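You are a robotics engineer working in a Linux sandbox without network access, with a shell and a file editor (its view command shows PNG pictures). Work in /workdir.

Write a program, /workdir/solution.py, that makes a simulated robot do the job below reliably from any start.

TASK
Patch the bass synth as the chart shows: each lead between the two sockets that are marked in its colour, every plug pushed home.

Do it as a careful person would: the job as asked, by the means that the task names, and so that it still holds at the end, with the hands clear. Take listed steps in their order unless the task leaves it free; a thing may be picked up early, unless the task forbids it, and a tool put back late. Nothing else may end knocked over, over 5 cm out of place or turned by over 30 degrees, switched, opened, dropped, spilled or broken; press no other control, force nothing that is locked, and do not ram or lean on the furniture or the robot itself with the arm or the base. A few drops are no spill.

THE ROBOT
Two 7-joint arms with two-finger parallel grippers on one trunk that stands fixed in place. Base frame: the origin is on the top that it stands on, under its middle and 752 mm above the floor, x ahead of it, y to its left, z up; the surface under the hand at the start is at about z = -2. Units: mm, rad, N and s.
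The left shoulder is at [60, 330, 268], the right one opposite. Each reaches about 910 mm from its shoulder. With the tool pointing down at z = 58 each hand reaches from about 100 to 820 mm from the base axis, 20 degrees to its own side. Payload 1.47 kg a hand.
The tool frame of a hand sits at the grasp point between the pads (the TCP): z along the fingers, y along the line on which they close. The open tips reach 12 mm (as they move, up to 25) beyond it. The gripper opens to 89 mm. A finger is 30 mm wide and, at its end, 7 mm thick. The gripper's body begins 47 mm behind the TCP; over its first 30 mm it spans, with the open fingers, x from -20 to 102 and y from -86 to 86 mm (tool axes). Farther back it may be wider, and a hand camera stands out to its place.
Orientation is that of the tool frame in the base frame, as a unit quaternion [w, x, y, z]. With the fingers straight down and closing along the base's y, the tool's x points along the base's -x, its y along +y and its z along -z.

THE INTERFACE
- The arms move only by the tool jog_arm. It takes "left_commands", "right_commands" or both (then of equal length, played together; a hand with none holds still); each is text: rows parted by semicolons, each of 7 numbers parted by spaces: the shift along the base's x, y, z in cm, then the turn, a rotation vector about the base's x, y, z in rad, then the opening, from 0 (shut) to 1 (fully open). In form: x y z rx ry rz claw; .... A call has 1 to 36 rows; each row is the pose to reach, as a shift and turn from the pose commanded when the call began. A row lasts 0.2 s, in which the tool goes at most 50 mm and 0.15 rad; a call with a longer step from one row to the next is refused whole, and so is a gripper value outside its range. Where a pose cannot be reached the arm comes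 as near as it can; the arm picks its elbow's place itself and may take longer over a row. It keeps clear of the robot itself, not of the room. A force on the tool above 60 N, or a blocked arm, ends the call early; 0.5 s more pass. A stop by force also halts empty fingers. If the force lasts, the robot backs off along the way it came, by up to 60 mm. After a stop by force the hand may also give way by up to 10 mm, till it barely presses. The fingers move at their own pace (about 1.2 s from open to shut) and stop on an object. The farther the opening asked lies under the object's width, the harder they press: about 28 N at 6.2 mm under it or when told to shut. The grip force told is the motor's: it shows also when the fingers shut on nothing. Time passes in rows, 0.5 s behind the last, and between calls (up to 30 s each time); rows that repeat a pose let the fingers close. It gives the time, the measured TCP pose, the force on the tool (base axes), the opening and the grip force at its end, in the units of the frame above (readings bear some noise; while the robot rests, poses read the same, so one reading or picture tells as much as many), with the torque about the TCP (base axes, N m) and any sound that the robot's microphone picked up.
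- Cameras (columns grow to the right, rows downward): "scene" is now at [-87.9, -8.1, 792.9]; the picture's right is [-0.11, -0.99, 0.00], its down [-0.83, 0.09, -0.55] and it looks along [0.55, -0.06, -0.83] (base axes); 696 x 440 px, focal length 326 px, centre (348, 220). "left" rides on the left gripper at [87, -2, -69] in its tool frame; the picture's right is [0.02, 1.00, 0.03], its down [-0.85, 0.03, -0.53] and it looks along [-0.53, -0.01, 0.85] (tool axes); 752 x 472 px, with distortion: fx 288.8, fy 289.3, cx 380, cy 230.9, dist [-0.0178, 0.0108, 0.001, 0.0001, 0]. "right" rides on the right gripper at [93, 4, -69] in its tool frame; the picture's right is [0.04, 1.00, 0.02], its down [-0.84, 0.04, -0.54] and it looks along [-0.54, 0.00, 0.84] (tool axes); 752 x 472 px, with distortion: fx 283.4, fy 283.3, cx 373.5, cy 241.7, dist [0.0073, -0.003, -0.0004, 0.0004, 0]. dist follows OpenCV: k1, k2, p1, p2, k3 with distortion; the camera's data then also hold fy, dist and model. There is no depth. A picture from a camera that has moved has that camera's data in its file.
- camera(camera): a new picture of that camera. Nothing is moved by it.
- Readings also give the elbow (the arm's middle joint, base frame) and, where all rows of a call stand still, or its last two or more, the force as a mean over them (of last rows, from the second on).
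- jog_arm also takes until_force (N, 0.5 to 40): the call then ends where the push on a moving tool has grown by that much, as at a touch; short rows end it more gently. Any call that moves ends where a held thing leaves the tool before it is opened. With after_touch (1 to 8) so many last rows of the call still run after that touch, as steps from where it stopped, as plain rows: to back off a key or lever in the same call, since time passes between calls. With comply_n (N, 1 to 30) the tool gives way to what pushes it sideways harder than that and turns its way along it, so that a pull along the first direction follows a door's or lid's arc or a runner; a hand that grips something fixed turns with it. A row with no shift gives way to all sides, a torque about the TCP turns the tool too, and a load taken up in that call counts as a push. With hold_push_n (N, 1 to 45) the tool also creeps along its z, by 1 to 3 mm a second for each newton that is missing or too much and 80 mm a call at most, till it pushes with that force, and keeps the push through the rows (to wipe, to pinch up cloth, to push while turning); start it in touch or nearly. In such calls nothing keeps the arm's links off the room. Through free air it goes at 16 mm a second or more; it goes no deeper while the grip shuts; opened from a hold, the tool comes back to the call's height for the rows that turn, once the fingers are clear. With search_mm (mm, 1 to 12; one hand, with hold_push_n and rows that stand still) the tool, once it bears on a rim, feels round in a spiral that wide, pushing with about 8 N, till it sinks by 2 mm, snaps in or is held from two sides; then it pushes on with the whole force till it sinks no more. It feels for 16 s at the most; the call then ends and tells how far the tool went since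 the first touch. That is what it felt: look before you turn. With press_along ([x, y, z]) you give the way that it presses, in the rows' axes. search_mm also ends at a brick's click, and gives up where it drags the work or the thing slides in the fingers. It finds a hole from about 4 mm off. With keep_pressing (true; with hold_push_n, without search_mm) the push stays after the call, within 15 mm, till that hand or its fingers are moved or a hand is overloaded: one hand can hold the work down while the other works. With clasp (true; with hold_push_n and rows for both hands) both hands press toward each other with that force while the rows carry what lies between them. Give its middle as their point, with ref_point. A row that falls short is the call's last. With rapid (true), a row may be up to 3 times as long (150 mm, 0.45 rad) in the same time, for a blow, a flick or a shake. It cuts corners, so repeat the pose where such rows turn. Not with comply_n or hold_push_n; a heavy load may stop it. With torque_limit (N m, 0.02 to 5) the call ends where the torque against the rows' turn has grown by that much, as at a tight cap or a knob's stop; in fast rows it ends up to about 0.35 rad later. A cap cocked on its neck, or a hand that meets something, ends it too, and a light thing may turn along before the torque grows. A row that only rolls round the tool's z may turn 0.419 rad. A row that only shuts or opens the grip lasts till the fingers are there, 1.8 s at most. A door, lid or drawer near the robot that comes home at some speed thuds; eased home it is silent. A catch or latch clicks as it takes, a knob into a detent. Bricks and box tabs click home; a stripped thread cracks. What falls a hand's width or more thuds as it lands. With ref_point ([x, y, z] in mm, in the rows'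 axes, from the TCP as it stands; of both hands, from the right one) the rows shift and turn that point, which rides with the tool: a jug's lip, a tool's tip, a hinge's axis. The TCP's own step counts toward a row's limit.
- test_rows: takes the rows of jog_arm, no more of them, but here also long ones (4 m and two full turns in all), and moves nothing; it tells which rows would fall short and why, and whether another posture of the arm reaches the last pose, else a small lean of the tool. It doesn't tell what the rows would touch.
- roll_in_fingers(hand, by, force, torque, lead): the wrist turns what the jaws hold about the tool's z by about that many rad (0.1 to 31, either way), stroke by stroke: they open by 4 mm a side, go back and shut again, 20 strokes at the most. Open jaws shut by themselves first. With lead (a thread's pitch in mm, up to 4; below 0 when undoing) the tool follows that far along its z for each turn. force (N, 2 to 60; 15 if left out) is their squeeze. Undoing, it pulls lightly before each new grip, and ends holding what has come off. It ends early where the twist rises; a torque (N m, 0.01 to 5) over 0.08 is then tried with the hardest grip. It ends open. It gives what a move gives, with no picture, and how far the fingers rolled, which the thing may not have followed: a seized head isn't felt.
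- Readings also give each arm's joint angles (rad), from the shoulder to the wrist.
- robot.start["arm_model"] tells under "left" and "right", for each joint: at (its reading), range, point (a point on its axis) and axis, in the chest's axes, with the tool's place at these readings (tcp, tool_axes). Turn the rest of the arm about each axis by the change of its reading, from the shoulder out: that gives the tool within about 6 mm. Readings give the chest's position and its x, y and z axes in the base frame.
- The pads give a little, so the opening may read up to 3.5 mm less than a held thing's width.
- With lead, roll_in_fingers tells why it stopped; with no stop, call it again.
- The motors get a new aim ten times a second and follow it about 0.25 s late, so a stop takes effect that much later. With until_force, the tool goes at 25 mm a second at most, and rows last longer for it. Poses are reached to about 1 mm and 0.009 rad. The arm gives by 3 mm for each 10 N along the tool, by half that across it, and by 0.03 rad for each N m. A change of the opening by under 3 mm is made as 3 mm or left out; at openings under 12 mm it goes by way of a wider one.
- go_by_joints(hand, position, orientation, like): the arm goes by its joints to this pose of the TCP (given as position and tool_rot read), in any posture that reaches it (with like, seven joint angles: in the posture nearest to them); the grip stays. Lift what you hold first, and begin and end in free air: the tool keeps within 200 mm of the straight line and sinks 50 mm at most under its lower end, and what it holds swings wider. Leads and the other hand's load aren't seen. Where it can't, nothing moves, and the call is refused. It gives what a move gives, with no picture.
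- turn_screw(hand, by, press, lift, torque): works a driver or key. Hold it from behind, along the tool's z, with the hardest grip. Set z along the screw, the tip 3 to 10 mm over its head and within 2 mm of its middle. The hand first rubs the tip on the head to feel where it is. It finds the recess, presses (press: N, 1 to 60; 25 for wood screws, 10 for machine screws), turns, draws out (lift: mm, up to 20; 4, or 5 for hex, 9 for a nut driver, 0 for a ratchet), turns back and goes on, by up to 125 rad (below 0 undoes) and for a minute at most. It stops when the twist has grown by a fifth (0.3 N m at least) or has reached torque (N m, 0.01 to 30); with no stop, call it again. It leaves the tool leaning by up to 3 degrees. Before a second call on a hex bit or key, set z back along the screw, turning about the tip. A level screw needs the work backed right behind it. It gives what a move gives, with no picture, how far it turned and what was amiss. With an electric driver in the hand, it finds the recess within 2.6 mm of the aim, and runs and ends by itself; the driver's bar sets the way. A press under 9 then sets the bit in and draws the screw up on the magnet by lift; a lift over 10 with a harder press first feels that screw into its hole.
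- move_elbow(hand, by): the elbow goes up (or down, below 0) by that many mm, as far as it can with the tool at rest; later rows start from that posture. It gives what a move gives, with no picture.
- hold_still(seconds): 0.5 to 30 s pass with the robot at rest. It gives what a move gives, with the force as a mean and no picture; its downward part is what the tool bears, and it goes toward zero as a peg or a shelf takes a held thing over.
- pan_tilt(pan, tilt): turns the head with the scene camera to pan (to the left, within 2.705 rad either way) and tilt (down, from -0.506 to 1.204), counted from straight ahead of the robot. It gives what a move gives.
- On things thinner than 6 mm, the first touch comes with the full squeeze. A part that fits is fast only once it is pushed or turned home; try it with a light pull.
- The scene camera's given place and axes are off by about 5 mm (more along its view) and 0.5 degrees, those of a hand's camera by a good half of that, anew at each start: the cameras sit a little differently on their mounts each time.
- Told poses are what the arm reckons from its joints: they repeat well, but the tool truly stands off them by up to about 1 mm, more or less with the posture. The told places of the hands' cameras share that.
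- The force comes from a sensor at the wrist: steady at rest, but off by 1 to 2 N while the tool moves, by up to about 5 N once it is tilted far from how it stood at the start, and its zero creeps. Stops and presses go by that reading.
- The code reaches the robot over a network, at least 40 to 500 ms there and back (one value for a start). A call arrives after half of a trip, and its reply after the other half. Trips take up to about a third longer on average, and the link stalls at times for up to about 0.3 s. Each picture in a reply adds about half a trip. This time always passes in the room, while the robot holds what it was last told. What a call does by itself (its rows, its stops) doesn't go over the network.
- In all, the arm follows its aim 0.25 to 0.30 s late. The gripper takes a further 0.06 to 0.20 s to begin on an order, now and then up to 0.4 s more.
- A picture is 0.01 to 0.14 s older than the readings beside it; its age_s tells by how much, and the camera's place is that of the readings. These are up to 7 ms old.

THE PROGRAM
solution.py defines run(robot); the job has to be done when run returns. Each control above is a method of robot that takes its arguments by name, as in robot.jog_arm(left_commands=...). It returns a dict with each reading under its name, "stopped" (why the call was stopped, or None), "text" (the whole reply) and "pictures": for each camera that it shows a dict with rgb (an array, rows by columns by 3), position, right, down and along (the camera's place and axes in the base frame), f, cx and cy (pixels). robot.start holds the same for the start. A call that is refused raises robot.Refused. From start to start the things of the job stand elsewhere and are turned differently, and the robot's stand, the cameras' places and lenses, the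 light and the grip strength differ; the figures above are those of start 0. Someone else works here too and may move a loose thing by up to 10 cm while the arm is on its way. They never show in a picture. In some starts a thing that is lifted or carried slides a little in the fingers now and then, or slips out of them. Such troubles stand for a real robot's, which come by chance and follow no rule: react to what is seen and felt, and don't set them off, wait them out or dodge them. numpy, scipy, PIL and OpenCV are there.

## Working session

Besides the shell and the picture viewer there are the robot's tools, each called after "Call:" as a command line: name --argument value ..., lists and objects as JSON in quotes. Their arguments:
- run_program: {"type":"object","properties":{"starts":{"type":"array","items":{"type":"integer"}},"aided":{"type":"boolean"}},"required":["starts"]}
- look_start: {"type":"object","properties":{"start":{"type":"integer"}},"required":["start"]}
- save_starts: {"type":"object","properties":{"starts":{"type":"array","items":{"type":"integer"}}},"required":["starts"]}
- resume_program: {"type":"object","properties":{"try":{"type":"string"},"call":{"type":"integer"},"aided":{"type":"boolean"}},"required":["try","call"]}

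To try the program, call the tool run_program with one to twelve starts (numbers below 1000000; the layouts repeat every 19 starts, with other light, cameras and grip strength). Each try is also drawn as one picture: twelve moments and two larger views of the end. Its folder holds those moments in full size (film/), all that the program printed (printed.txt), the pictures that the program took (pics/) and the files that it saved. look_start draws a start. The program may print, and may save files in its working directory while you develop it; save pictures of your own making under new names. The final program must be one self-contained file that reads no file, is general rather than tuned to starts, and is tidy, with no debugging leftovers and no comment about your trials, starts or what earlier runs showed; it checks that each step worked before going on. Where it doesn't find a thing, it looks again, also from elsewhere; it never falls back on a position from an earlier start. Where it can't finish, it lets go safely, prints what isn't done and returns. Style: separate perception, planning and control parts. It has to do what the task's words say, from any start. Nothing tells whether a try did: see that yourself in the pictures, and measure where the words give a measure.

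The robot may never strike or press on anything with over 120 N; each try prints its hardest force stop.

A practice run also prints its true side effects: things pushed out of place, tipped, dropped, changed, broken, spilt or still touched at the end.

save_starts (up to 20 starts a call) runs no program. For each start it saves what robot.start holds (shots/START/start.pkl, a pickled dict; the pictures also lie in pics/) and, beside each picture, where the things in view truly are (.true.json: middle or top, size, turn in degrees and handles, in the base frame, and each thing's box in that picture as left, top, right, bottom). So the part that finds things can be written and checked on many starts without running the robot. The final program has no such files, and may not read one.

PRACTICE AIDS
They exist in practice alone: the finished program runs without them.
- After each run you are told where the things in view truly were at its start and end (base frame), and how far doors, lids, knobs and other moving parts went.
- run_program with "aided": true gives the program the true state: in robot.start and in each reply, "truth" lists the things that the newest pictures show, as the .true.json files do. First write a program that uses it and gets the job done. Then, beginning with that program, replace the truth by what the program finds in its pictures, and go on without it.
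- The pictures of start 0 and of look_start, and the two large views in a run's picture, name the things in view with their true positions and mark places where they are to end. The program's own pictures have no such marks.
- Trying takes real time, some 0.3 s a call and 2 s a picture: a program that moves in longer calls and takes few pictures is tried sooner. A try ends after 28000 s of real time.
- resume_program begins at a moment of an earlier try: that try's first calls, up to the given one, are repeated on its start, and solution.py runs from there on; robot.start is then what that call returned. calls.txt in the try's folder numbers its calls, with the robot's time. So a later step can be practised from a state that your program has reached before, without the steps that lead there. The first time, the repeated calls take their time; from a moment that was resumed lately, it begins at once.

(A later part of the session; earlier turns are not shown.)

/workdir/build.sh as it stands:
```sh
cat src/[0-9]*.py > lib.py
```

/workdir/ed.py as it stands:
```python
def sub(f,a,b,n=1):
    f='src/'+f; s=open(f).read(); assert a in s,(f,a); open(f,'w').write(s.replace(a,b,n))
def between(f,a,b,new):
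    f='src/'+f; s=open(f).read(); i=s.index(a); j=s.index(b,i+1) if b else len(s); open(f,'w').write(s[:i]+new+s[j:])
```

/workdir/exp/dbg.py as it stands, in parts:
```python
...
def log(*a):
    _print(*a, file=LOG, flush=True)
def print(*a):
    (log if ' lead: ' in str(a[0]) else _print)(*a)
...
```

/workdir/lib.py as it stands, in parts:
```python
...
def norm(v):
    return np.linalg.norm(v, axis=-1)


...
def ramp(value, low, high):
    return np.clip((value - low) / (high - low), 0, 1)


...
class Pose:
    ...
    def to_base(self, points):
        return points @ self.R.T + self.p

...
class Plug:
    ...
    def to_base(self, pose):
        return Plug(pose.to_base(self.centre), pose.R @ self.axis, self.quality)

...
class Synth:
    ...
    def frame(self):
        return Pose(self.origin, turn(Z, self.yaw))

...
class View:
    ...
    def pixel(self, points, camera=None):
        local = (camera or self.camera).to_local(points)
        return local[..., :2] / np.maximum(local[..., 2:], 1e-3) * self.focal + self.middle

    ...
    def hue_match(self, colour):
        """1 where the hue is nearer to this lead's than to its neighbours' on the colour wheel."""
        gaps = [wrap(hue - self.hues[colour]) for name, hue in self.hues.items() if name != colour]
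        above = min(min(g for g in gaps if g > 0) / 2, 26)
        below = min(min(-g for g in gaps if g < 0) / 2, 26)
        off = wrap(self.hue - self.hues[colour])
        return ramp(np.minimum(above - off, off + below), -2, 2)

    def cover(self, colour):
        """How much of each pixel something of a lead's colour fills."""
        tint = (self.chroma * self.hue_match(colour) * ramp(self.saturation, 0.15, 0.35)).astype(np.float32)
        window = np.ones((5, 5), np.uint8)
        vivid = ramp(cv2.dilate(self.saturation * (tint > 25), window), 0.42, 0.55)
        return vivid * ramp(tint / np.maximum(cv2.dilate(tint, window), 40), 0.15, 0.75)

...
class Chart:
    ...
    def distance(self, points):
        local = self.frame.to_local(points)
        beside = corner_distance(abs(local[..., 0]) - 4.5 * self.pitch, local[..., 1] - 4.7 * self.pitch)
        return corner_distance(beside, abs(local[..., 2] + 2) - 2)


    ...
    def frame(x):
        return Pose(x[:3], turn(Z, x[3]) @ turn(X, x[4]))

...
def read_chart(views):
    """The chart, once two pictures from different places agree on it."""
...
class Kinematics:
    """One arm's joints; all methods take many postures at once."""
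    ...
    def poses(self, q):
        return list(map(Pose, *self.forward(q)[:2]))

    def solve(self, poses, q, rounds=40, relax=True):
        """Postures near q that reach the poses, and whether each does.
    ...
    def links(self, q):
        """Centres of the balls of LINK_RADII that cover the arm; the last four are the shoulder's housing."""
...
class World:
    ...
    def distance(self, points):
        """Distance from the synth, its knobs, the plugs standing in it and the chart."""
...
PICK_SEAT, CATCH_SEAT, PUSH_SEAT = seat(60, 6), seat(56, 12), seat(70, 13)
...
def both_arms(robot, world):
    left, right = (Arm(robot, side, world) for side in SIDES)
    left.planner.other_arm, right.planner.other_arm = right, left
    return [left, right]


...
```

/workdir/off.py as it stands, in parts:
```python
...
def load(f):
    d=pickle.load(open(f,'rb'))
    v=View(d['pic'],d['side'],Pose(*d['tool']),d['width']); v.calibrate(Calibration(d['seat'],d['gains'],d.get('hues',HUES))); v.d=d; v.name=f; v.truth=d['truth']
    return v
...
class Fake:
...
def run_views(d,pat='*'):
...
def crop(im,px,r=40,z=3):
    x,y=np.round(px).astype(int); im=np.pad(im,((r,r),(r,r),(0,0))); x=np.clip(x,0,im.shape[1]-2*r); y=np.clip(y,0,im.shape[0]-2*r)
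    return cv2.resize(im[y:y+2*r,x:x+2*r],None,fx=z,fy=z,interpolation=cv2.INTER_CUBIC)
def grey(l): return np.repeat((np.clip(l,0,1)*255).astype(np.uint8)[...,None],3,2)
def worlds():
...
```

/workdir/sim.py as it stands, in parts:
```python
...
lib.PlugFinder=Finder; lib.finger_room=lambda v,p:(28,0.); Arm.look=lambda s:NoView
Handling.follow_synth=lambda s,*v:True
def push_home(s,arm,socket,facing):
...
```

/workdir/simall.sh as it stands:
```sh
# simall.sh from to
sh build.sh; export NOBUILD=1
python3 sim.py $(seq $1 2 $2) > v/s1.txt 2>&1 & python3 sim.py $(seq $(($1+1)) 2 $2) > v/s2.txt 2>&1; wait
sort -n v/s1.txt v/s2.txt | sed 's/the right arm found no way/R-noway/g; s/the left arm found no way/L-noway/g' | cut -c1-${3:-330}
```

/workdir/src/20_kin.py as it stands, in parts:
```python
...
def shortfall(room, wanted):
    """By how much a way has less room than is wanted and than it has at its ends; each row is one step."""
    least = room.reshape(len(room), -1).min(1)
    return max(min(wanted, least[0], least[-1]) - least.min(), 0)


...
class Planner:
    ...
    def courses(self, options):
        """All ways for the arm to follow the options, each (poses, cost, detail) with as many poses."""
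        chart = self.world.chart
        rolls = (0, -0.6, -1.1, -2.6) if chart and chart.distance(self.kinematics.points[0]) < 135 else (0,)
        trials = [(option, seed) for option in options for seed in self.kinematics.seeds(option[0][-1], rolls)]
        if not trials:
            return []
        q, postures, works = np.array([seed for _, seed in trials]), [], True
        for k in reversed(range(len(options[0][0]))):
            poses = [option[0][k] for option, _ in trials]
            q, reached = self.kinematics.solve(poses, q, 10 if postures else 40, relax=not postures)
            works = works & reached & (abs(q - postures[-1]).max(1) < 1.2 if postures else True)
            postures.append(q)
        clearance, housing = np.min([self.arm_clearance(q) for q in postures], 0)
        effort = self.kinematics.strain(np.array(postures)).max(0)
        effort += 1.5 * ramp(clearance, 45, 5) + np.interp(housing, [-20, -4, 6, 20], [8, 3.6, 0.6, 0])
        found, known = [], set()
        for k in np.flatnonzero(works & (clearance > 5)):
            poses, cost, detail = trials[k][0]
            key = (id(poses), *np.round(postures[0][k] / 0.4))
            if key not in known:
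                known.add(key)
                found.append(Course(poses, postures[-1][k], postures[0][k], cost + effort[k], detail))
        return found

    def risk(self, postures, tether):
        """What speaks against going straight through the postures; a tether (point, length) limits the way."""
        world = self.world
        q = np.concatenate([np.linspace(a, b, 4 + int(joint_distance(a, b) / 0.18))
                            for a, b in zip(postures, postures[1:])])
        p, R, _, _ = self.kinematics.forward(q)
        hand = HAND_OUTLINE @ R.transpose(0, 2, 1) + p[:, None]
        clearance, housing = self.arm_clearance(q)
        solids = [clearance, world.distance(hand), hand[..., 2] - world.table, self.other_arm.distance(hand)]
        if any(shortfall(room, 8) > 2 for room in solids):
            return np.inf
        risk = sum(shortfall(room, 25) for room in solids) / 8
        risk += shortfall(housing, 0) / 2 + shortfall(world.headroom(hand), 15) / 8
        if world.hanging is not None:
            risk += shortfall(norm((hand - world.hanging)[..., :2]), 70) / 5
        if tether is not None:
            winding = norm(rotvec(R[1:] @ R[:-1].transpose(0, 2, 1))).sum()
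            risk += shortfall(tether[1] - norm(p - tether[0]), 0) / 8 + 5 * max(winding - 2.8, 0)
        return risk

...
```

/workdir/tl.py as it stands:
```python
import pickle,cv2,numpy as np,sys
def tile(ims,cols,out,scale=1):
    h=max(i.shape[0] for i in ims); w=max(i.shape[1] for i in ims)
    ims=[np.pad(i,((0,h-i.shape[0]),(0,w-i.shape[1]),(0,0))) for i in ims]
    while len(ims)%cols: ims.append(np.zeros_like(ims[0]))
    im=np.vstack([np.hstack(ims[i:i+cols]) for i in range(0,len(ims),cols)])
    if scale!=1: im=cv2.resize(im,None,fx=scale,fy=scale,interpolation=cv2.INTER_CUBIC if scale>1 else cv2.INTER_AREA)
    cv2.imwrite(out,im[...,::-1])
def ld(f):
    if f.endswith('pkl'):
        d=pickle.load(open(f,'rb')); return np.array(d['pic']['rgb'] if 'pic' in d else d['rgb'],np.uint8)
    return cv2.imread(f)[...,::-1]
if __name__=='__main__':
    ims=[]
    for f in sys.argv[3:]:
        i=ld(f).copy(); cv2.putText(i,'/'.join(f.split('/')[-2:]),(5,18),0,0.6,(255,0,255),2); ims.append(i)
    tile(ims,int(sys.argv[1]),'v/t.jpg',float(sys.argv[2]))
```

View /workdir/v/t2.jpg

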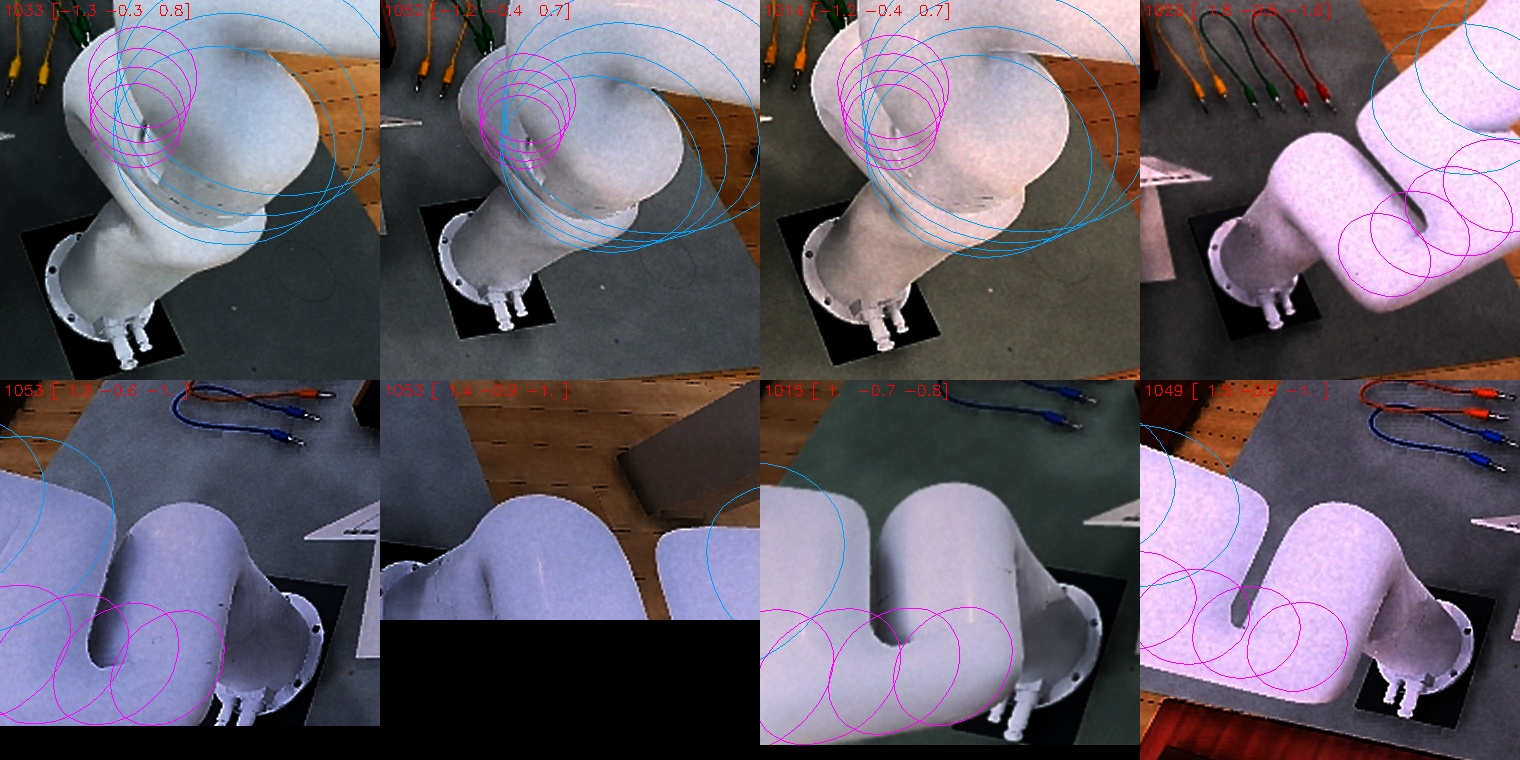

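```bash
cd /workdir && cat > t36.py <<'E'
from off import *
import re
for d in sorted(glob.glob('runs/023_*')+glob.glob('runs/018_*')+glob.glob('runs/017_*'),key=lambda d:int(d.split('start')[1])%19):
    try: vs,w=run_views(d,'*view_chart'); w.chart=read_chart(vs); w.chart.pitch
    except Exception: continue
    n=int(d.split('start')[1]); arms={a.side[0]:a for a in both_arms(Fake(n%19),w)}
    rows=[]; last={}; R={}
    for l in open(d+'/log.txt'):
        m=re.match(r'#(\d+) \S+ (\w) (\S+) (\[[^\]]*\])',l)
        if not m: continue
        a=arms[m[2]]; K=a.kinematics; mq=re.search(r' q \[([^\]]*)\]',l); p=np.array(eval(m[4]))
        q=np.array(mq[1].split(),float) if mq else last.get(m[2])
        if q is None or not mq and m[3].split('<')[0] not in('pick_up','insert','press','rise','back_out'): continue
        if not mq and norm(K.poses(q[None])[0].p-p)<8 and 'leant' not in l: continue
        q=K.solve([Pose(p,K.poses(q[None])[0].R)],q[None],6,relax=False)[0][0]
        qs=np.linspace(last.get(m[2],q),q,8); last[m[2]]=q
        c=w.distance(K.links(qs))-Kinematics.LINK_RADII
        rows.append((round(c[:,-4:].min()),m[1],m[2],m[3].split('<')[-1],'LEANT '+re.search(r'up to (\d+)',l)[1] if 'upper arm leant' in l else ''))
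    print(n,n%19,*[' '.join(map(str,r))+';' for r in sorted(rows)[:2]+[r for r in rows if r[-1]][:3]],flush=True)
E
python3 t36.py
```

```text
2014 0 32 103 l park ; 32 145 l find_loose_plug ;
381 1 6 2 l view_chart ; 6 4 l view_chart ;
191 1 3 116 l park ; 3 154 l find_loose_plug ;
2016 2 14 284 r pick_up ; 14 287 r pick_up ;
2017 3 15 567 r find_loose_plug ; 15 569 r find_loose_plug ;
2018 4 11 176 l pick_up ; 11 179 l pick_up ;
2019 5 23 44 r pick_up ; 23 47 r pick_up ;
386 6 3 2 l view_chart ; 3 4 l view_chart ;
196 6 -20 546 r insert ; -20 548 r insert ;
387 7 16 667 r find_loose_plug ; 16 670 r pick_up ;
388 8 -17 660 l insert ; -16 691 l rise ; 64 481 l insert LEANT 5;
198 8 -18 1057 l rise ; -18 1059 l reach_round ;
389 9 7 21 r park ; 7 270 r find_loose_plug ;
199 9 -24 670 r insert ; -24 672 r insert ;
2024 10 19 43 r pick_up ; 19 46 r pick_up ;
391 11 7 169 r park ; 7 19 r park LEANT 5; 7 19 r park LEANT 5;
392 12 3 270 r pick_up ; 3 273 r pick_up ;
202 12 10 632 r find_loose_plug ; 10 635 r pick_up ;
393 13 7 44 r pick_up ; 7 47 r pick_up ;
203 13 -7 105 r insert ; -7 111 r push_home ;
2028 14 -2 597 r find_loose_plug ; -2 599 r find_loose_plug ;
2029 15 20 271 r park ; 20 293 r hand_over ;
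205 15 -41 320 r back_out ; -41 321 r rise ;
2030 16 -10 265 r find_loose_plug ; -10 266 r find_loose_plug LEANT 5; -10 266 r find_loose_plug LEANT 5;
206 16 -18 110 r insert ; -18 112 r insert ;
2031 17 4 306 r pick_up LEANT 19; 4 307 r pick_up LEANT 12; 7 305 r pick_up LEANT 5; 4 306 r pick_up LEANT 19; 4 307 r pick_up LEANT 12;
207 17 -24 351 r insert ; -24 352 r insert ; 22 280 r pick_up LEANT 5;
398 18 19 42 r pick_up ; 19 45 r pick_up ;
208 18 -32 628 r insert ; -32 630 r insert ;
```

```bash
cd /workdir && cat > e.py <<'E'
from ed import *
sub('20_kin.py','[-20, -4, 6, 20], [8, 3.6, 0.6, 0]','[-20, 0, 11, 22], [8, 3.6, 0.6, 0]')
sub('20_kin.py','shortfall(housing, 0) / 2','shortfall(housing, 8) / 3')
E
python3 e.py; cp v/worlds.pkl v/worlds_old.pkl; python3 - <<'E'
from off import *
D=pickle.load(open('v/worlds.pkl','rb'))
for d in glob.glob('runs/018_*')+glob.glob('runs/023_*'):
    try: vs,w=run_views(d,'*view_chart'); c=read_chart(vs); c.pitch
    except Exception: continue
    k=int(d.split('start')[1])%19; D[k]['chart']=(c.frame.p+(D[k]['table']-w.table)*Z,c.frame.R,c.pitch,c.patch)
pickle.dump(D,open('v/worlds.pkl','wb'))
E
time (H=6 sh simall.sh 0 56 260 | sed 's/ .:setdown=-1@set_down/ SD/g')
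```

```text
                                    ~~~~~^^^
                                    ~~~~~^^^
                 ~~~~~~~^^^^^^^^^^^^^^
                 ~~~~~~~^^^^^^^^^^^^^^
               ~~~~~~~~~~^^^^^^^^^^^^^^^^^^^^^^^^^^^
               ~~~~~~~~~~^^^^^^^^^^^^^^^^^^^^^^^^^^^
           ^^^^^^^^^^^
           ^^^^^^^^^^^
    S.tag='end'; inspect(arms,w,leads)
    S.tag='end'; inspect(arms,w,leads)
    bare = sum(shows_bare(view, world.synth, socket) for view in views)
    bare = sum(shows_bare(view, world.synth, socket) for view in views)
    bare = sum(shows_bare(view, world.synth, socket) for view in views)
    bare = sum(shows_bare(view, world.synth, socket) for view in views)
    for n in map(int,sys.argv[1:]): trial(n)
    for n in map(int,sys.argv[1:]): trial(n)
    return view.sample(view.open, points).min() > 0.5 and view.sample(view.any_lead(), points).mean() < 0.3
    return view.sample(view.open, points).min() > 0.5 and view.sample(view.any_lead(), points).mean() < 0.3
  File "/workdir/lib.py", line 2049, in <genexpr>
  File "/workdir/lib.py", line 2049, in <genexpr>
  File "/workdir/lib.py", line 2049, in inspect
  File "/workdir/lib.py", line 2049, in inspect
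  File "/workdir/lib.py", line 781, in shows_bare
  File "/workdir/lib.py", line 781, in shows_bare
  File "/workdir/sim.py", line 124, in trial
  File "/workdir/sim.py", line 124, in trial
  File "/workdir/sim.py", line 128, in <module>
  File "/workdir/sim.py", line 128, in <module>
AttributeError: type object 'NoView' has no attribute 'sample'
AttributeError: type object 'NoView' has no attribute 'sample'
Traceback (most recent call last):
Traceback (most recent call last):
real	0m11.572s
user	0m21.893s
sys	0m0.146s
```

```bash
cd /workdir && sed -n '/=====/,$p' runs/023_start2029/log.txt | sed -n 1,260p | grep -v "pic v\|swing<travel\|> travel\|> shifted" | cut -c1-170 | sed -n 18,150p
```

```text
#56 129.2 l watch<hand_over [408.5, -57.5, 379.1] F [0.1, -0.1, 0.0] w 88.7   
   > hanging [530.  -20.  295.3] = Plug([544.5 -22.9 280.5] [-0.16, -0.03, -0.99] q0.78)
#58 130.8 l watch<hand_over [416.2, 43.6, 378.4] F [0.2, 0.3, -0.4] w 88.7   
   > hanging [530.  -20.  295.3] = Plug([546.5 -22.5 279.7] [-0.15, -0.02, -0.99] q0.77)
#60 132.8 l catch<hand_over [489.6, -26.3, 295.0] F [0.2, 0.1, -0.3] w 50.0   
#61 135.2 l catch<hand_over [534.7, -23.0, 295.4] F [0.0, -0.1, -0.3] w 50.0   
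#63 137.1 l catch<hand_over [549.0, -20.8, 297.2] F [0.3, -0.2, 0.1] w 50.0   
#65 139.1 l catch<hand_over [567.0, -16.6, 299.3] F [0.1, 0.1, 0.0] w 50.0   
#67 140.9 l grip<pinch<close_on [566.9, -16.6, 299.2] F [0.0, 0.0, -0.3] w 0.0   
#68 142.3 l grip<let_go<pinch [566.9, -16.6, 299.2] F [0.2, -0.3, -0.2] w 20.7   
#69 143.3 l grip<let_go<catch [566.9, -16.6, 299.1] F [0.4, 0.0, -0.4] w 28.7   
#70 145.4 l hand_over [416.2, 43.5, 379.1] F [0.3, 0.0, 0.2] w 88.7   
#72 146.9 l watch<hand_over [408.4, -58.4, 377.7] F [0.1, 0.3, -0.5] w 88.7   
   > hanging [530.  -20.  295.3] = Plug([533.3 -25.5 285.7] [-0.2, -0.04, -0.98] q0.66)
#74 148.6 l watch<hand_over [415.7, 43.7, 379.1] F [0.4, -0.1, -0.2] w 88.7   
   > hanging [530.  -20.  295.3] = Plug([551.  -22.  279.7] [-0.13, -0.02, -0.99] q0.72)
#76 150.2 l watch<hand_over [408.2, -58.4, 379.4] F [0.1, -0.3, -0.1] w 88.7   
   > hanging [530.  -20.  295.3] = Plug([549.2 -21.2 281.7] [-0.13, -0.02, -0.99] q0.67)
#78 151.8 l watch<hand_over [415.9, 44.0, 377.9] F [0.4, -0.2, -0.1] w 88.7   
   > hanging [530.  -20.  295.3] = Plug([545.5 -21.9 280.1] [-0.16, -0.02, -0.99] q0.74)
#80 153.7 l watch<hand_over [407.7, -58.6, 379.0] F [0.0, -0.2, 0.3] w 88.7   
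   > hanging [530.  -20.  295.3] = Plug([545.  -21.6 281.1] [-0.15, -0.03, -0.99] q0.78)
#82 155.3 l catch<hand_over [486.2, -25.5, 296.2] F [0.4, 0.1, 0.1] w 50.0   
#83 157.7 l catch<hand_over [530.2, -21.7, 295.5] F [0.2, 0.1, -0.3] w 50.0   
#85 159.5 l catch<hand_over [542.9, -22.1, 297.0] F [0.1, 0.2, 0.1] w 50.0   
#87 161.3 l catch<hand_over [555.1, -23.5, 297.1] F [0.4, 0.2, -0.1] w 50.0   
#89 163.3 l grip<pinch<close_on [555.1, -23.6, 297.0] F [0.5, 0.0, 0.4] w 11.6   
#91 164.9 l grip<let_go<catch [555.1, -23.6, 297.0] F [0.3, 0.1, 0.4] w 20.4   
#92 167.0 l hand_over [416.0, 43.7, 379.7] F [0.4, -0.2, 0.0] w 88.7   
#94 168.6 l watch<hand_over [408.0, -58.1, 378.0] F [0.0, 0.0, -0.1] w 88.4   
   > hanging [530.  -20.  295.3] = Plug([535.3 -26.6 288.3] [0.1, 0.0, -1.0] q0.67)
#96 170.2 l watch<hand_over [415.5, 43.2, 378.9] F [-0.2, -0.3, 0.1] w 88.7   
   > hanging [530.  -20.  295.3] = Plug([561.7 -21.8 278.6] [-0.11, -0.02, -0.99] q0.69)
#98 172.0 l watch<hand_over [409.0, -57.8, 379.0] F [0.4, 0.4, 0.5] w 88.4   
   > hanging [530.  -20.  295.3] = Plug([549.7 -17.7 284.8] [-0.18, 0.04, -0.98] q0.60)
#100 173.7 l watch<hand_over [415.8, 43.4, 377.9] F [-0.1, -0.2, -0.2] w 88.7   
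   > hanging [530.  -20.  295.3] = Plug([551.1 -17.4 287. ] [-0.18, 0.02, -0.98] q0.61)
#102 175.4 l watch<hand_over [408.1, -58.6, 379.2] F [0.5, -0.4, -0.1] w 88.7   
   > hanging [530.  -20.  295.3] = Plug([548.4 -16.5 288.4] [0.03, -0.05, -1.0] q0.62)
#104 177.1 l watch<hand_over [415.7, 43.8, 378.3] F [0.1, -0.2, -0.2] w 88.4   
   > hanging [530.  -20.  295.3] = Plug([543.3 -17.6 287.5] [-0.06, -0.04, -1.0] q0.64)
#106 178.9 l watch<hand_over [408.8, -58.3, 379.0] F [0.5, -0.3, -0.1] w 88.4   
   > hanging [530.  -20.  295.3] = Plug([551.4 -20.4 284. ] [-0.06, -0.04, -1.0] q0.67)
#108 180.5 l watch<hand_over [415.4, 44.1, 378.0] F [0.6, 0.2, -0.1] w 88.4   
   > hanging [530.  -20.  295.3] = Plug([544.3 -21.6 280.5] [-0.15, -0.03, -0.99] q0.78)
#110 182.3 l watch<hand_over [408.5, -58.6, 380.5] F [0.3, 0.0, -0.2] w 88.4   
   > hanging [530.  -20.  295.3] = Plug([544.9 -22.  280.3] [-0.16, -0.03, -0.99] q0.78)
#112 183.9 l catch<hand_over [482.3, -26.5, 294.2] F [0.1, -0.3, 0.4] w 49.6   
#113 186.3 l catch<hand_over [529.4, -22.0, 294.2] F [0.0, 0.0, 0.1] w 49.6   
#115 187.9 l catch<hand_over [535.8, -23.6, 296.5] F [-0.1, 0.2, 0.1] w 49.6   
#117 189.7 l catch<hand_over [546.2, -24.5, 296.5] F [0.1, -0.3, 0.0] w 49.6   
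#119 191.5 l grip<pinch<close_on [546.2, -24.5, 296.4] F [0.2, 0.0, -0.2] w 12.8   
#121 193.1 l grip<let_go<catch [546.2, -24.5, 296.4] F [0.2, -0.1, 0.0] w 21.6   
#122 195.3 l hand_over [415.7, 43.8, 379.0] F [0.0, 0.2, -0.1] w 88.7   
   !! next_step the hanging plug could not be caught
yellow lead: the hanging plug could not be caught
#126 201.7 r glide [551.9, 41.0, 662.4] F [-0.8, -0.1, -0.4] w 12.8  {'until_force': 4.0} 
#127 203.9 r glide [558.5, 28.5, 690.9] F [-0.5, -0.2, -0.5] w 12.8  {'until_force': 4.0} 
#128 205.2 r swing<glide<travel [558.1, 28.3, 690.6] F [-0.6, -0.4, -0.2] w 12.8 q [ 0.3  0.2 -0.   1.2  1.5  1.3 -1.4] dq 0.02  
#129 207.2 r dangle [530.3, 48.8, 690.7] F [-0.7, -0.9, -0.3] w 12.8  {'until_force': 4.0} 
#133 212.0 l watch<hand_over [407.9, -13.2, 379.5] F [-0.1, -0.2, -0.6] w 88.7   
   > hanging [530.   25.  295.3] = Plug([546.8  29.8 273.3] [-0.14, -0.06, -0.99] q0.76)
#135 213.7 l watch<hand_over [416.1, 89.0, 377.2] F [0.3, 0.0, -0.4] w 88.7   
   > hanging [530.   25.  295.3] = Plug([545.9  29.5 274.4] [-0.13, -0.06, -0.99] q0.75)
#137 215.5 l catch<hand_over [488.8, 25.9, 290.7] F [0.0, 0.0, 0.3] w 50.0   
#138 217.9 l catch<hand_over [534.2, 30.3, 289.2] F [0.1, -0.1, -0.4] w 50.0   
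#140 219.7 l catch<hand_over [547.9, 31.0, 291.8] F [0.1, 0.0, -0.4] w 50.0   
#142 221.7 l catch<hand_over [567.0, 34.1, 295.8] F [-0.1, 0.1, -0.2] w 50.0   
#144 223.4 l grip<pinch<close_on [567.0, 34.1, 295.7] F [0.0, 0.2, -0.3] w 0.0   
#145 224.8 l grip<let_go<pinch [567.0, 34.1, 295.6] F [0.0, 0.0, -0.2] w 20.7   
#146 225.8 l grip<let_go<catch [567.0, 34.1, 295.6] F [0.0, 0.1, -0.1] w 28.7   
#147 228.0 l hand_over [416.2, 88.4, 378.5] F [0.3, 0.2, -0.5] w 88.7   
#149 229.5 l watch<hand_over [408.1, -13.2, 379.0] F [0.0, -0.1, -0.5] w 88.7   
   > hanging [530.   25.  295.3] = Plug([528.4  27.9 279.8] [-0.21, -0.08, -0.97] q0.63)
#151 231.2 l watch<hand_over [416.3, 88.2, 377.9] F [-0.1, -0.1, -0.1] w 88.7   
   > hanging [530.   25.  295.3] = Plug([542.7  31.4 279.6] [-0.17, 0.01, -0.99] q0.61)
#153 232.9 l watch<hand_over [408.4, -13.2, 379.2] F [-0.1, -0.4, -0.3] w 88.7   
   > hanging [530.   25.  295.3] = Plug([538.1  32.9 281.6] [-0.18, 0.01, -0.98] q0.60)
#155 234.7 l watch<hand_over [415.7, 89.0, 379.0] F [0.3, 0.2, -0.1] w 88.7   
   > hanging [530.   25.  295.3] = Plug([541.6  33.8 282.7] [-0.16, -0.01, -0.99] q0.62)
#157 236.3 l watch<hand_over [408.4, -13.3, 378.6] F [0.3, 0.3, -0.3] w 88.7   
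   > hanging [530.   25.  295.3] = Plug([548.4  31.4 279.6] [-0.05, -0.05, -1.0] q0.65)
#159 238.0 l watch<hand_over [415.2, 88.4, 377.5] F [0.4, 0.1, -0.2] w 88.7   
   > hanging [530.   25.  295.3] = Plug([543.6  30.  275.4] [-0.12, -0.07, -0.99] q0.77)
#161 239.7 l watch<hand_over [409.3, -13.6, 380.0] F [0.4, 0.3, -0.1] w 88.7   
   > hanging [530.   25.  295.3] = Plug([544.5  29.6 274.8] [-0.14, -0.07, -0.99] q0.76)
#163 241.6 l catch<hand_over [485.0, 26.8, 289.8] F [0.0, -0.3, 0.3] w 50.0   
#164 243.9 l catch<hand_over [530.0, 29.2, 288.8] F [0.1, 0.3, -0.1] w 50.0   
#166 245.8 l catch<hand_over [541.2, 32.4, 291.7] F [0.3, 0.2, -0.1] w 50.0   
#168 247.7 l catch<hand_over [549.3, 33.3, 292.1] F [0.2, 0.3, 0.1] w 50.0   
#170 249.5 l grip<pinch<close_on [549.3, 33.2, 292.1] F [0.1, 0.2, 0.0] w 0.0   
#171 250.7 l grip<let_go<pinch [549.3, 33.3, 292.0] F [0.2, 0.4, 0.0] w 20.7   
#172 251.7 l grip<let_go<catch [549.3, 33.3, 292.0] F [0.1, 0.4, -0.2] w 28.7   
#173 253.9 l hand_over [416.2, 88.4, 378.8] F [0.5, 0.3, 0.4] w 88.7   
#175 255.4 l watch<hand_over [409.1, -13.7, 378.6] F [0.1, 0.2, 0.0] w 88.7   
   > hanging [530.   25.  295.3] = Plug([523.9  23.  284.9] [-0.16, -0.1, -0.98] q0.62)
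#177 257.0 l watch<hand_over [415.0, 88.4, 378.4] F [0.1, 0.5, -0.5] w 88.7   
   > hanging [530.   25.  295.3] = Plug([569.5  32.9 272.3] [-0.03, -0.06, -1.0] q0.61)
#179 258.7 l watch<hand_over [409.0, -12.1, 379.3] F [0.5, 0.5, -0.2] w 88.7   
   > hanging [530.   25.  295.3] = Plug([564.6  34.4 274.5] [-0.05, -0.03, -1.0] q0.58)
#181 260.4 l watch<hand_over [415.4, 87.4, 378.4] F [0.2, 0.2, 0.0] w 88.7   
   > hanging [530.   25.  295.3] = Plug([559.9  33.5 278.1] [-0.11, -0.06, -0.99] q0.62)
#183 262.0 l watch<hand_over [407.9, -12.6, 378.6] F [0.2, 0.0, -0.2] w 88.7   
   > hanging [530.   25.  295.3] = Plug([552.7  35.7 281. ] [-0.06, -0.07, -1.0] q0.64)
#185 263.6 l watch<hand_over [415.9, 88.6, 378.6] F [0.1, 0.0, -0.2] w 88.7   
   > hanging [530.   25.  295.3] = Plug([537.4  31.7 277. ] [-0.1, -0.06, -0.99] q0.67)
#187 265.3 l watch<hand_over [409.3, -13.1, 379.3] F [0.3, 0.4, 0.2] w 88.7   
   > hanging [530.   25.  295.3] = Plug([543.6  29.5 274.4] [-0.15, -0.07, -0.99] q0.75)
#189 267.0 l watch<hand_over [414.7, 88.0, 377.9] F [0.4, 0.3, -0.4] w 88.7   
   > hanging [530.   25.  295.3] = Plug([545.5  30.  273.5] [-0.14, -0.06, -0.99] q0.75)
#191 269.1 l catch<hand_over [484.2, 26.5, 288.2] F [0.0, 0.5, 0.0] w 49.6   
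#192 271.5 l catch<hand_over [529.1, 29.6, 287.7] F [0.3, 0.3, -0.3] w 49.6   
#194 273.3 l grip<pinch<close_on [529.0, 29.6, 287.7] F [0.1, 0.3, -0.3] w 13.3   
#197 284.5 r glide [704.8, -35.9, 534.8] F [-0.9, -0.3, -0.5] w 12.8  {'until_force': 4.0} 
#198 292.7 l glide [514.1, -132.2, 245.0] F [0.2, 0.2, -0.4] w 12.8 other [690.7, -196.5, 492.1] [-0.5, 0.1, 0.1]  {'until_force': 4.0} 
   > locate = [Synth([556.3   1.   50.3] 3.8) 0.95]
#200 299.7 l insert [572.4, -115.1, 109.2] F [0.2, 0.4, -0.5] w 12.8 other [747.6, -180.0, 355.8] [-0.6, 0.2, -0.2]  {'until_force': 4.0} 
#201 301.1 l feel_for_hole<insert [573.7, -114.9, 103.9] F [0.1, 0.2, -0.2] w 12.8   
#202 302.1 l press<feel_for_hole<insert [573.7, -114.9, 102.6] F [0.0, 0.2, 0.0] w 12.8   
#203 303.1 l press<feel_for_hole<insert [573.9, -115.3, 101.4] F [-0.1, 0.6, 0.9] w 12.8   
#204 304.1 l press<feel_for_hole<insert [573.8, -115.4, 101.3] F [-0.7, 1.5, 3.1] w 12.8   
#205 305.0 l feel_for_hole<insert [573.5, -116.0, 104.3] F [0.2, 0.5, -0.2] w 12.8   
#206 306.2 l feel_for_hole<insert [570.2, -115.8, 105.2] F [0.4, 0.5, -0.3] w 12.8   
#207 307.2 l press<feel_for_hole<insert [570.3, -115.8, 103.3] F [0.3, 0.4, -0.6] w 12.8   
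#208 308.2 l press<feel_for_hole<insert [570.5, -115.9, 102.1] F [-0.3, 0.5, -0.5] w 12.8   
#209 309.2 l press<feel_for_hole<insert [570.3, -115.5, 100.0] F [0.2, 0.4, -0.2] w 12.8   
#210 310.2 l press<feel_for_hole<insert [569.7, -115.9, 97.6] F [-0.5, 0.5, -0.4] w 12.8   
#211 311.2 l press<feel_for_hole<insert [569.3, -115.9, 96.3] F [-0.5, 0.1, -0.3] w 12.8   
#212 312.2 l press<sink<insert [569.6, -115.8, 92.0] F [0.1, 0.4, -0.3] w 12.8 M [-0.04, -0.03, -0.03]   
#213 313.2 l press<sink<insert [569.4, -116.2, 90.8] F [-1.7, 1.8, 3.8] w 12.8 M [0.05, -0.06, 0.01]   
#214 314.2 l press<sink<insert [569.7, -115.9, 88.2] F [0.3, 0.7, 4.4] w 12.8 M [-0.02, -0.11, -0.03]   
#215 315.2 l press<sink<insert [569.8, -116.0, 84.3] F [-0.2, 1.1, 5.1] w 12.8 M [0.01, -0.09, -0.01]   
#216 316.0 l insert [569.8, -116.0, 84.3] F [0.3, 0.3, 0.5] w 12.8   
```

```bash
cd /workdir && sed -i 's/^Handling.follow_synth=lambda s,\*v:True/Handling.follow_synth=lambda s,*v:True; lib.shows_bare=lambda *a:False/' sim.py; cat > t37.py <<'E'
from off import *
d,c=sys.argv[1:3]; ims=[]
for n in sys.argv[3:]:
    v=load(glob.glob(f'{d}/v{int(n):04d}_*.pkl')[0]); print(v.name,v.gains.round(2).tolist(),{k:round(h) for k,h in v.hues.items()})
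    px=v.pixel(v.tool.to_base(CATCH_SEAT.centre)) if 'catch' in v.name else v.pixel(np.array([545.,-22,280]))
    ims.append(np.vstack([crop(x,px,55,3) for x in (v.rgb,grey(v.cover(c)),grey(v.hue_match(c)*ramp(v.saturation,0,1)))]))
cv2.imwrite('v/t.jpg',np.hstack(ims)[...,::-1])
E
python3 t37.py runs/023_start2029 yellow 59 62 64 84 193
```

```text
runs/023_start2029/v0059_watch.pkl [1.0299999713897705, 0.9700000286102295, 1.0] {'red': 5, 'orange': 26, 'yellow': 45, 'green': 141, 'blue': 220, 'purple': 270}
runs/023_start2029/v0062_catch.pkl [1.0299999713897705, 0.9700000286102295, 1.0] {'red': 5, 'orange': 26, 'yellow': 45, 'green': 141, 'blue': 220, 'purple': 270}
runs/023_start2029/v0064_catch.pkl [1.0299999713897705, 0.9700000286102295, 1.0] {'red': 5, 'orange': 26, 'yellow': 45, 'green': 141, 'blue': 220, 'purple': 270}
runs/023_start2029/v0084_catch.pkl [1.0299999713897705, 0.9700000286102295, 1.0] {'red': 5, 'orange': 26, 'yellow': 45, 'green': 141, 'blue': 220, 'purple': 270}
runs/023_start2029/v0193_catch.pkl [1.0299999713897705, 0.9700000286102295, 1.0] {'red': 5, 'orange': 26, 'yellow': 45, 'green': 141, 'blue': 220, 'purple': 270}
```

View /workdir/v/t.jpg

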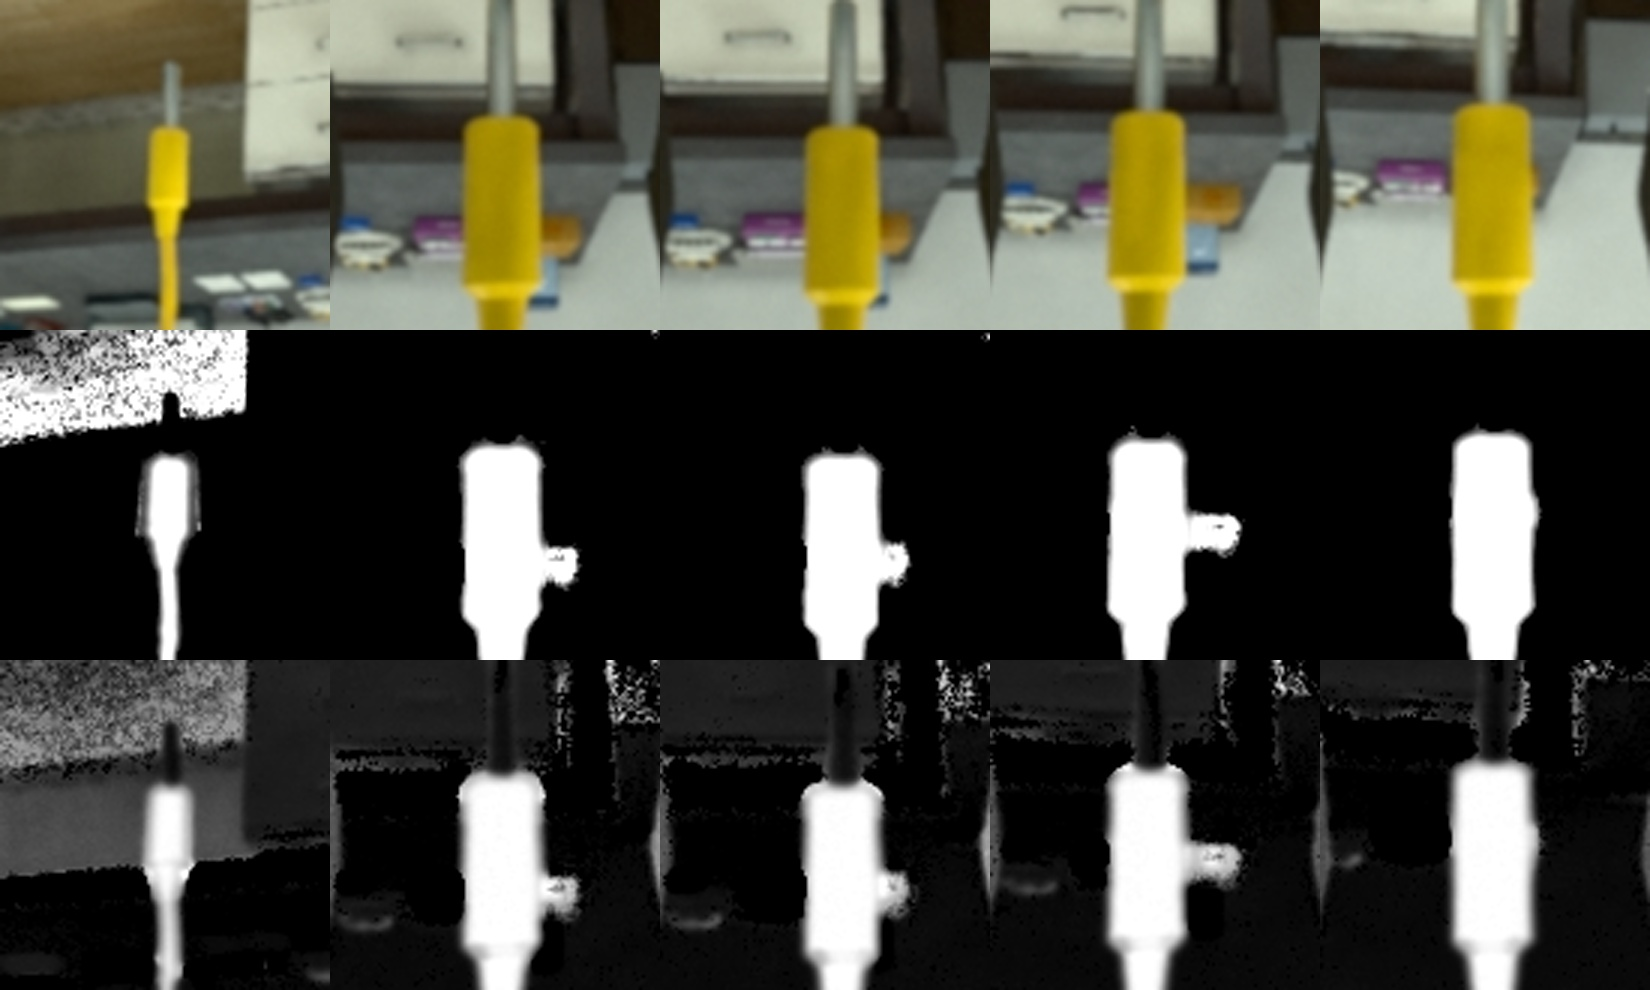

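```bash
cd /workdir && cat > t38.py <<'E'
import re,glob,numpy as np
for d in sorted(glob.glob('runs/018_*')+glob.glob('runs/02[3-9]_*')):
    try: t=open(d+'/log.txt').read()
    except Exception: continue
    out=[]
    for part in t.split('===== ')[1:]:
        h=re.findall(r'> hanging .*?\] (\[[^\]]*\]) q([\d.]+)\)\n(#\d+ \S+ \w catch)?',part)
        used=[(eval(a),float(q)) for a,q,c in h if c]
        if used: out.append(f"{part[0]}:{len(h)}w q{used[0][1]:.2f} x{used[0][0][0]:+.2f} {len(used)}t{len(re.findall('pic v.*catch',part))}")
    print(d[-4:],*[f'{o:24}' for o in out])
E
python3 t38.py; (H=6 sh simall.sh 0 56 260 | sed 's/ .:setdown=-1@set_down/ SD/g' > v/simout.txt 2>&1 &) 
```

```text
t381 y:9w q0.92 x-0.10 2t6    p:2w q0.93 x+0.06 1t2    g:2w q0.95 x-0.00 1t2    o:2w q0.92 x+0.03 1t2    b:2w q0.94 x+0.05 1t2    r:2w q0.95 x-0.04 1t2   
t386 y:2w q0.88 x-0.09 1t3    p:2w q0.94 x+0.06 1t2    g:2w q0.92 x+0.06 1t3    o:2w q0.93 x+0.02 1t2    b:2w q0.93 x+0.05 1t2    r:2w q0.94 x-0.06 1t2   
t387 y:2w q0.95 x-0.03 1t2    p:2w q0.94 x+0.05 1t2    g:2w q0.95 x-0.07 1t2    o:2w q0.94 x+0.05 1t2    b:2w q0.93 x+0.05 1t2    r:2w q0.95 x-0.04 1t2   
t388 y:9w q0.91 x-0.11 2t5    p:2w q0.92 x+0.04 1t2    g:2w q0.95 x+0.03 1t2    o:2w q0.87 x-0.01 1t2    b:2w q0.91 x+0.04 1t2    r:2w q0.96 x-0.04 1t2   
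t389 y:6w q0.93 x-0.12 2t6    p:2w q0.94 x+0.07 1t2    g:2w q0.94 x+0.05 1t2    o:2w q0.91 x+0.01 1t2    b:2w q0.94 x+0.08 1t2    r:2w q0.95 x+0.01 1t2   
t391 y:7w q0.91 x-0.10 2t6    p:2w q0.92 x+0.08 1t3    g:2w q0.96 x-0.07 1t4    o:2w q0.89 x+0.00 1t2    b:2w q0.93 x+0.06 1t2    r:8w q0.96 x-0.11 2t6   
t392 y:2w q0.94 x-0.10 1t4    p:2w q0.96 x+0.04 1t2    g:2w q0.95 x+0.02 1t2    o:2w q0.95 x+0.04 1t2    b:2w q0.95 x+0.07 1t2    r:2w q0.95 x-0.00 1t2   
t393 y:2w q0.88 x-0.09 1t2    p:2w q0.93 x+0.08 1t2    g:2w q0.93 x+0.04 1t2    o:2w q0.94 x+0.03 1t2    b:2w q0.95 x+0.07 1t2    r:2w q0.92 x-0.07 1t4   
t396
t398 y:2w q0.93 x-0.07 1t2    p:2w q0.92 x+0.05 1t2    g:2w q0.94 x+0.04 1t2    o:2w q0.91 x+0.04 1t2    b:3w q0.90 x+0.03 1t2    r:2w q0.95 x-0.04 1t2   
2014 y:2w q0.86 x-0.09 1t2    p:2w q0.96 x+0.07 1t2    g:2w q0.95 x+0.09 1t2    o:2w q0.93 x+0.02 1t2    b:2w q0.95 x+0.06 1t2    r:2w q0.92 x-0.06 1t2   
2016 y:2w q0.91 x-0.07 1t2    p:2w q0.93 x+0.09 1t2    g:2w q0.90 x-0.05 1t2    o:2w q0.93 x+0.01 1t2    b:2w q0.92 x+0.04 1t2    r:2w q0.93 x-0.05 1t2   
2017 y:2w q0.83 x-0.10 1t3    p:2w q0.94 x+0.07 1t2    g:2w q0.93 x+0.05 1t2    o:2w q0.90 x+0.06 1t2    b:2w q0.94 x+0.05 1t2    r:3w q0.94 x-0.10 1t3   
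2018 y:2w q0.92 x-0.02 1t2    p:2w q0.94 x+0.09 1t2    g:2w q0.94 x+0.02 1t2    o:2w q0.91 x+0.05 1t2    b:2w q0.95 x+0.05 1t2    r:2w q0.96 x-0.10 1t4   
2019 y:2w q0.90 x-0.10 1t3    p:2w q0.95 x+0.10 1t2    g:2w q0.92 x+0.02 1t2    o:2w q0.94 x+0.06 1t2    b:2w q0.93 x+0.14 1t2    r:2w q0.93 x+0.00 1t2   
2024 y:2w q0.93 x-0.10 1t4    p:2w q0.96 x+0.09 1t2    g:2w q0.96 x-0.05 1t2    o:3w q0.95 x+0.04 1t2    b:4w q0.93 x+0.06 1t2    r:2w q0.96 x-0.08 1t2   
2028 y:2w q0.83 x-0.07 1t2    p:2w q0.95 x+0.06 1t2    g:9w q0.85 x-0.08 2t8    o:2w q0.94 x+0.02 1t2    b:2w q0.96 x+0.03 1t2    r:2w q0.89 x-0.04 1t2   
2029 y:33w q0.77 x-0.15 6t19  p:3w q0.94 x+0.02 1t2    g:17w q0.91 x-0.10 3t10  o:2w q0.89 x+0.03 1t2    b:3w q0.93 x+0.05 1t2    r:18w q0.89 x-0.13 3t9  
2030 y:2w q0.89 x-0.09 1t2    p:2w q0.95 x+0.08 1t2    g:2w q0.89 x+0.05 1t3    o:2w q0.95 x+0.03 1t2    b:2w q0.96 x+0.05 1t2    r:3w q0.92 x-0.05 1t2   
2031 y:2w q0.94 x-0.02 1t2    p:2w q0.95 x+0.08 1t2    g:2w q0.93 x-0.02 1t2    o:2w q0.92 x+0.04 1t2    b:2w q0.91 x+0.07 1t2    r:2w q0.96 x-0.07 1t2   
```

```bash
cd /workdir && sleep 420; cat v/simout.txt | cut -c1-220
```

```text
0 OK 325c 1120s cpu11 110MB
1 OK 327c 1121s cpu11 115MB
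2 OK 352c 1185s cpu11 111MB SD SD
3 OK 331c 1131s cpu14 115MB
4 OK 350c 1205s cpu15 121MB y:hand=-1@pick_up SD b:housing=5@insert
5 OK 331c 1143s cpu11 115MB
6 OK 333c 1160s cpu12 121MB b:housing=-1@bring_over
7 OK 325c 1149s cpu12 115MB
8 OK 314c 1120s cpu12 128MB p:housing=-6@back_out o:housing=-0@bring_over b:housing=2@bring_over
9 OK 319c 1111s cpu11 121MB
10 OK 329c 1130s cpu12 128MB
11 OK 316c 1115s cpu15 132MB
12 OK 325c 1144s cpu14 128MB
13 OK 319c 1078s cpu12 132MB
14 OK 319c 1101s cpu13 128MB
15 OK 325c 1096s cpu14 132MB
16 OK 327c 1135s cpu16 134MB r:housing=5@bring_over [red:L-noway@hand_over]x1
17 OK 341c 1177s cpu11 132MB SD
18 OK 326c 1132s cpu11 134MB
19 OK 322c 1108s cpu10 132MB
20 OK 326c 1120s cpu11 134MB
21 OK 356c 1187s cpu11 132MB SD SD
22 OK 327c 1129s cpu13 134MB
23 OK 360c 1259s cpu14 132MB y:hand=-1@pick_up SD SD
24 OK 346c 1200s cpu11 134MB SD
25 OK 344c 1201s cpu12 132MB SD
26 OK 331c 1157s cpu12 134MB
27 OK 316c 1114s cpu11 148MB o:housing=-0@bring_over b:arms=-28@rise
28 OK 319c 1112s cpu10 135MB
29 OK 328c 1130s cpu11 148MB
30 OK 347c 1185s cpu20 153MB SD [purple:L-noway@bring_over]x2
31 OK 338c 1192s cpu14 148MB SD
32 OK 320c 1081s cpu11 153MB
33 OK 341c 1166s cpu13 148MB SD
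34 OK 328c 1109s cpu12 153MB
35 OK 320c 1117s cpu13 148MB y:housing=3@rise p:housing=-7@rise
36 OK 328c 1132s cpu10 153MB
37 OK 323c 1128s cpu10 148MB
38 OK 321c 1116s cpu10 153MB
39 OK 326c 1121s cpu11 148MB
40 OK 325c 1097s cpu10 153MB
41 OK 326c 1123s cpu14 148MB
42 OK 345c 1203s cpu15 153MB y:hand=-1@pick_up SD
43 OK 330c 1144s cpu11 148MB
44 OK 327c 1159s cpu12 153MB b:housing=-1@bring_over
45 OK 326c 1148s cpu12 148MB
46 OK 321c 1120s cpu13 153MB p:housing=-10@back_out o:housing=2@insert
47 OK 323c 1124s cpu13 148MB
48 OK 326c 1127s cpu12 153MB
49 OK 316c 1110s cpu19 148MB
50 OK 324c 1142s cpu14 153MB
51 OK 318c 1077s cpu11 148MB
52 OK 330c 1146s cpu13 153MB SD
53 OK 323c 1098s cpu12 148MB
54 OK 322c 1118s cpu14 153MB p:housing=-5@rise
55 FAILED 638c 1568s cpu46 148MB SD [blue:no plug shows that a hand can take@find_loose_plug]x12
56 OK 323c 1138s cpu11 153MB
```

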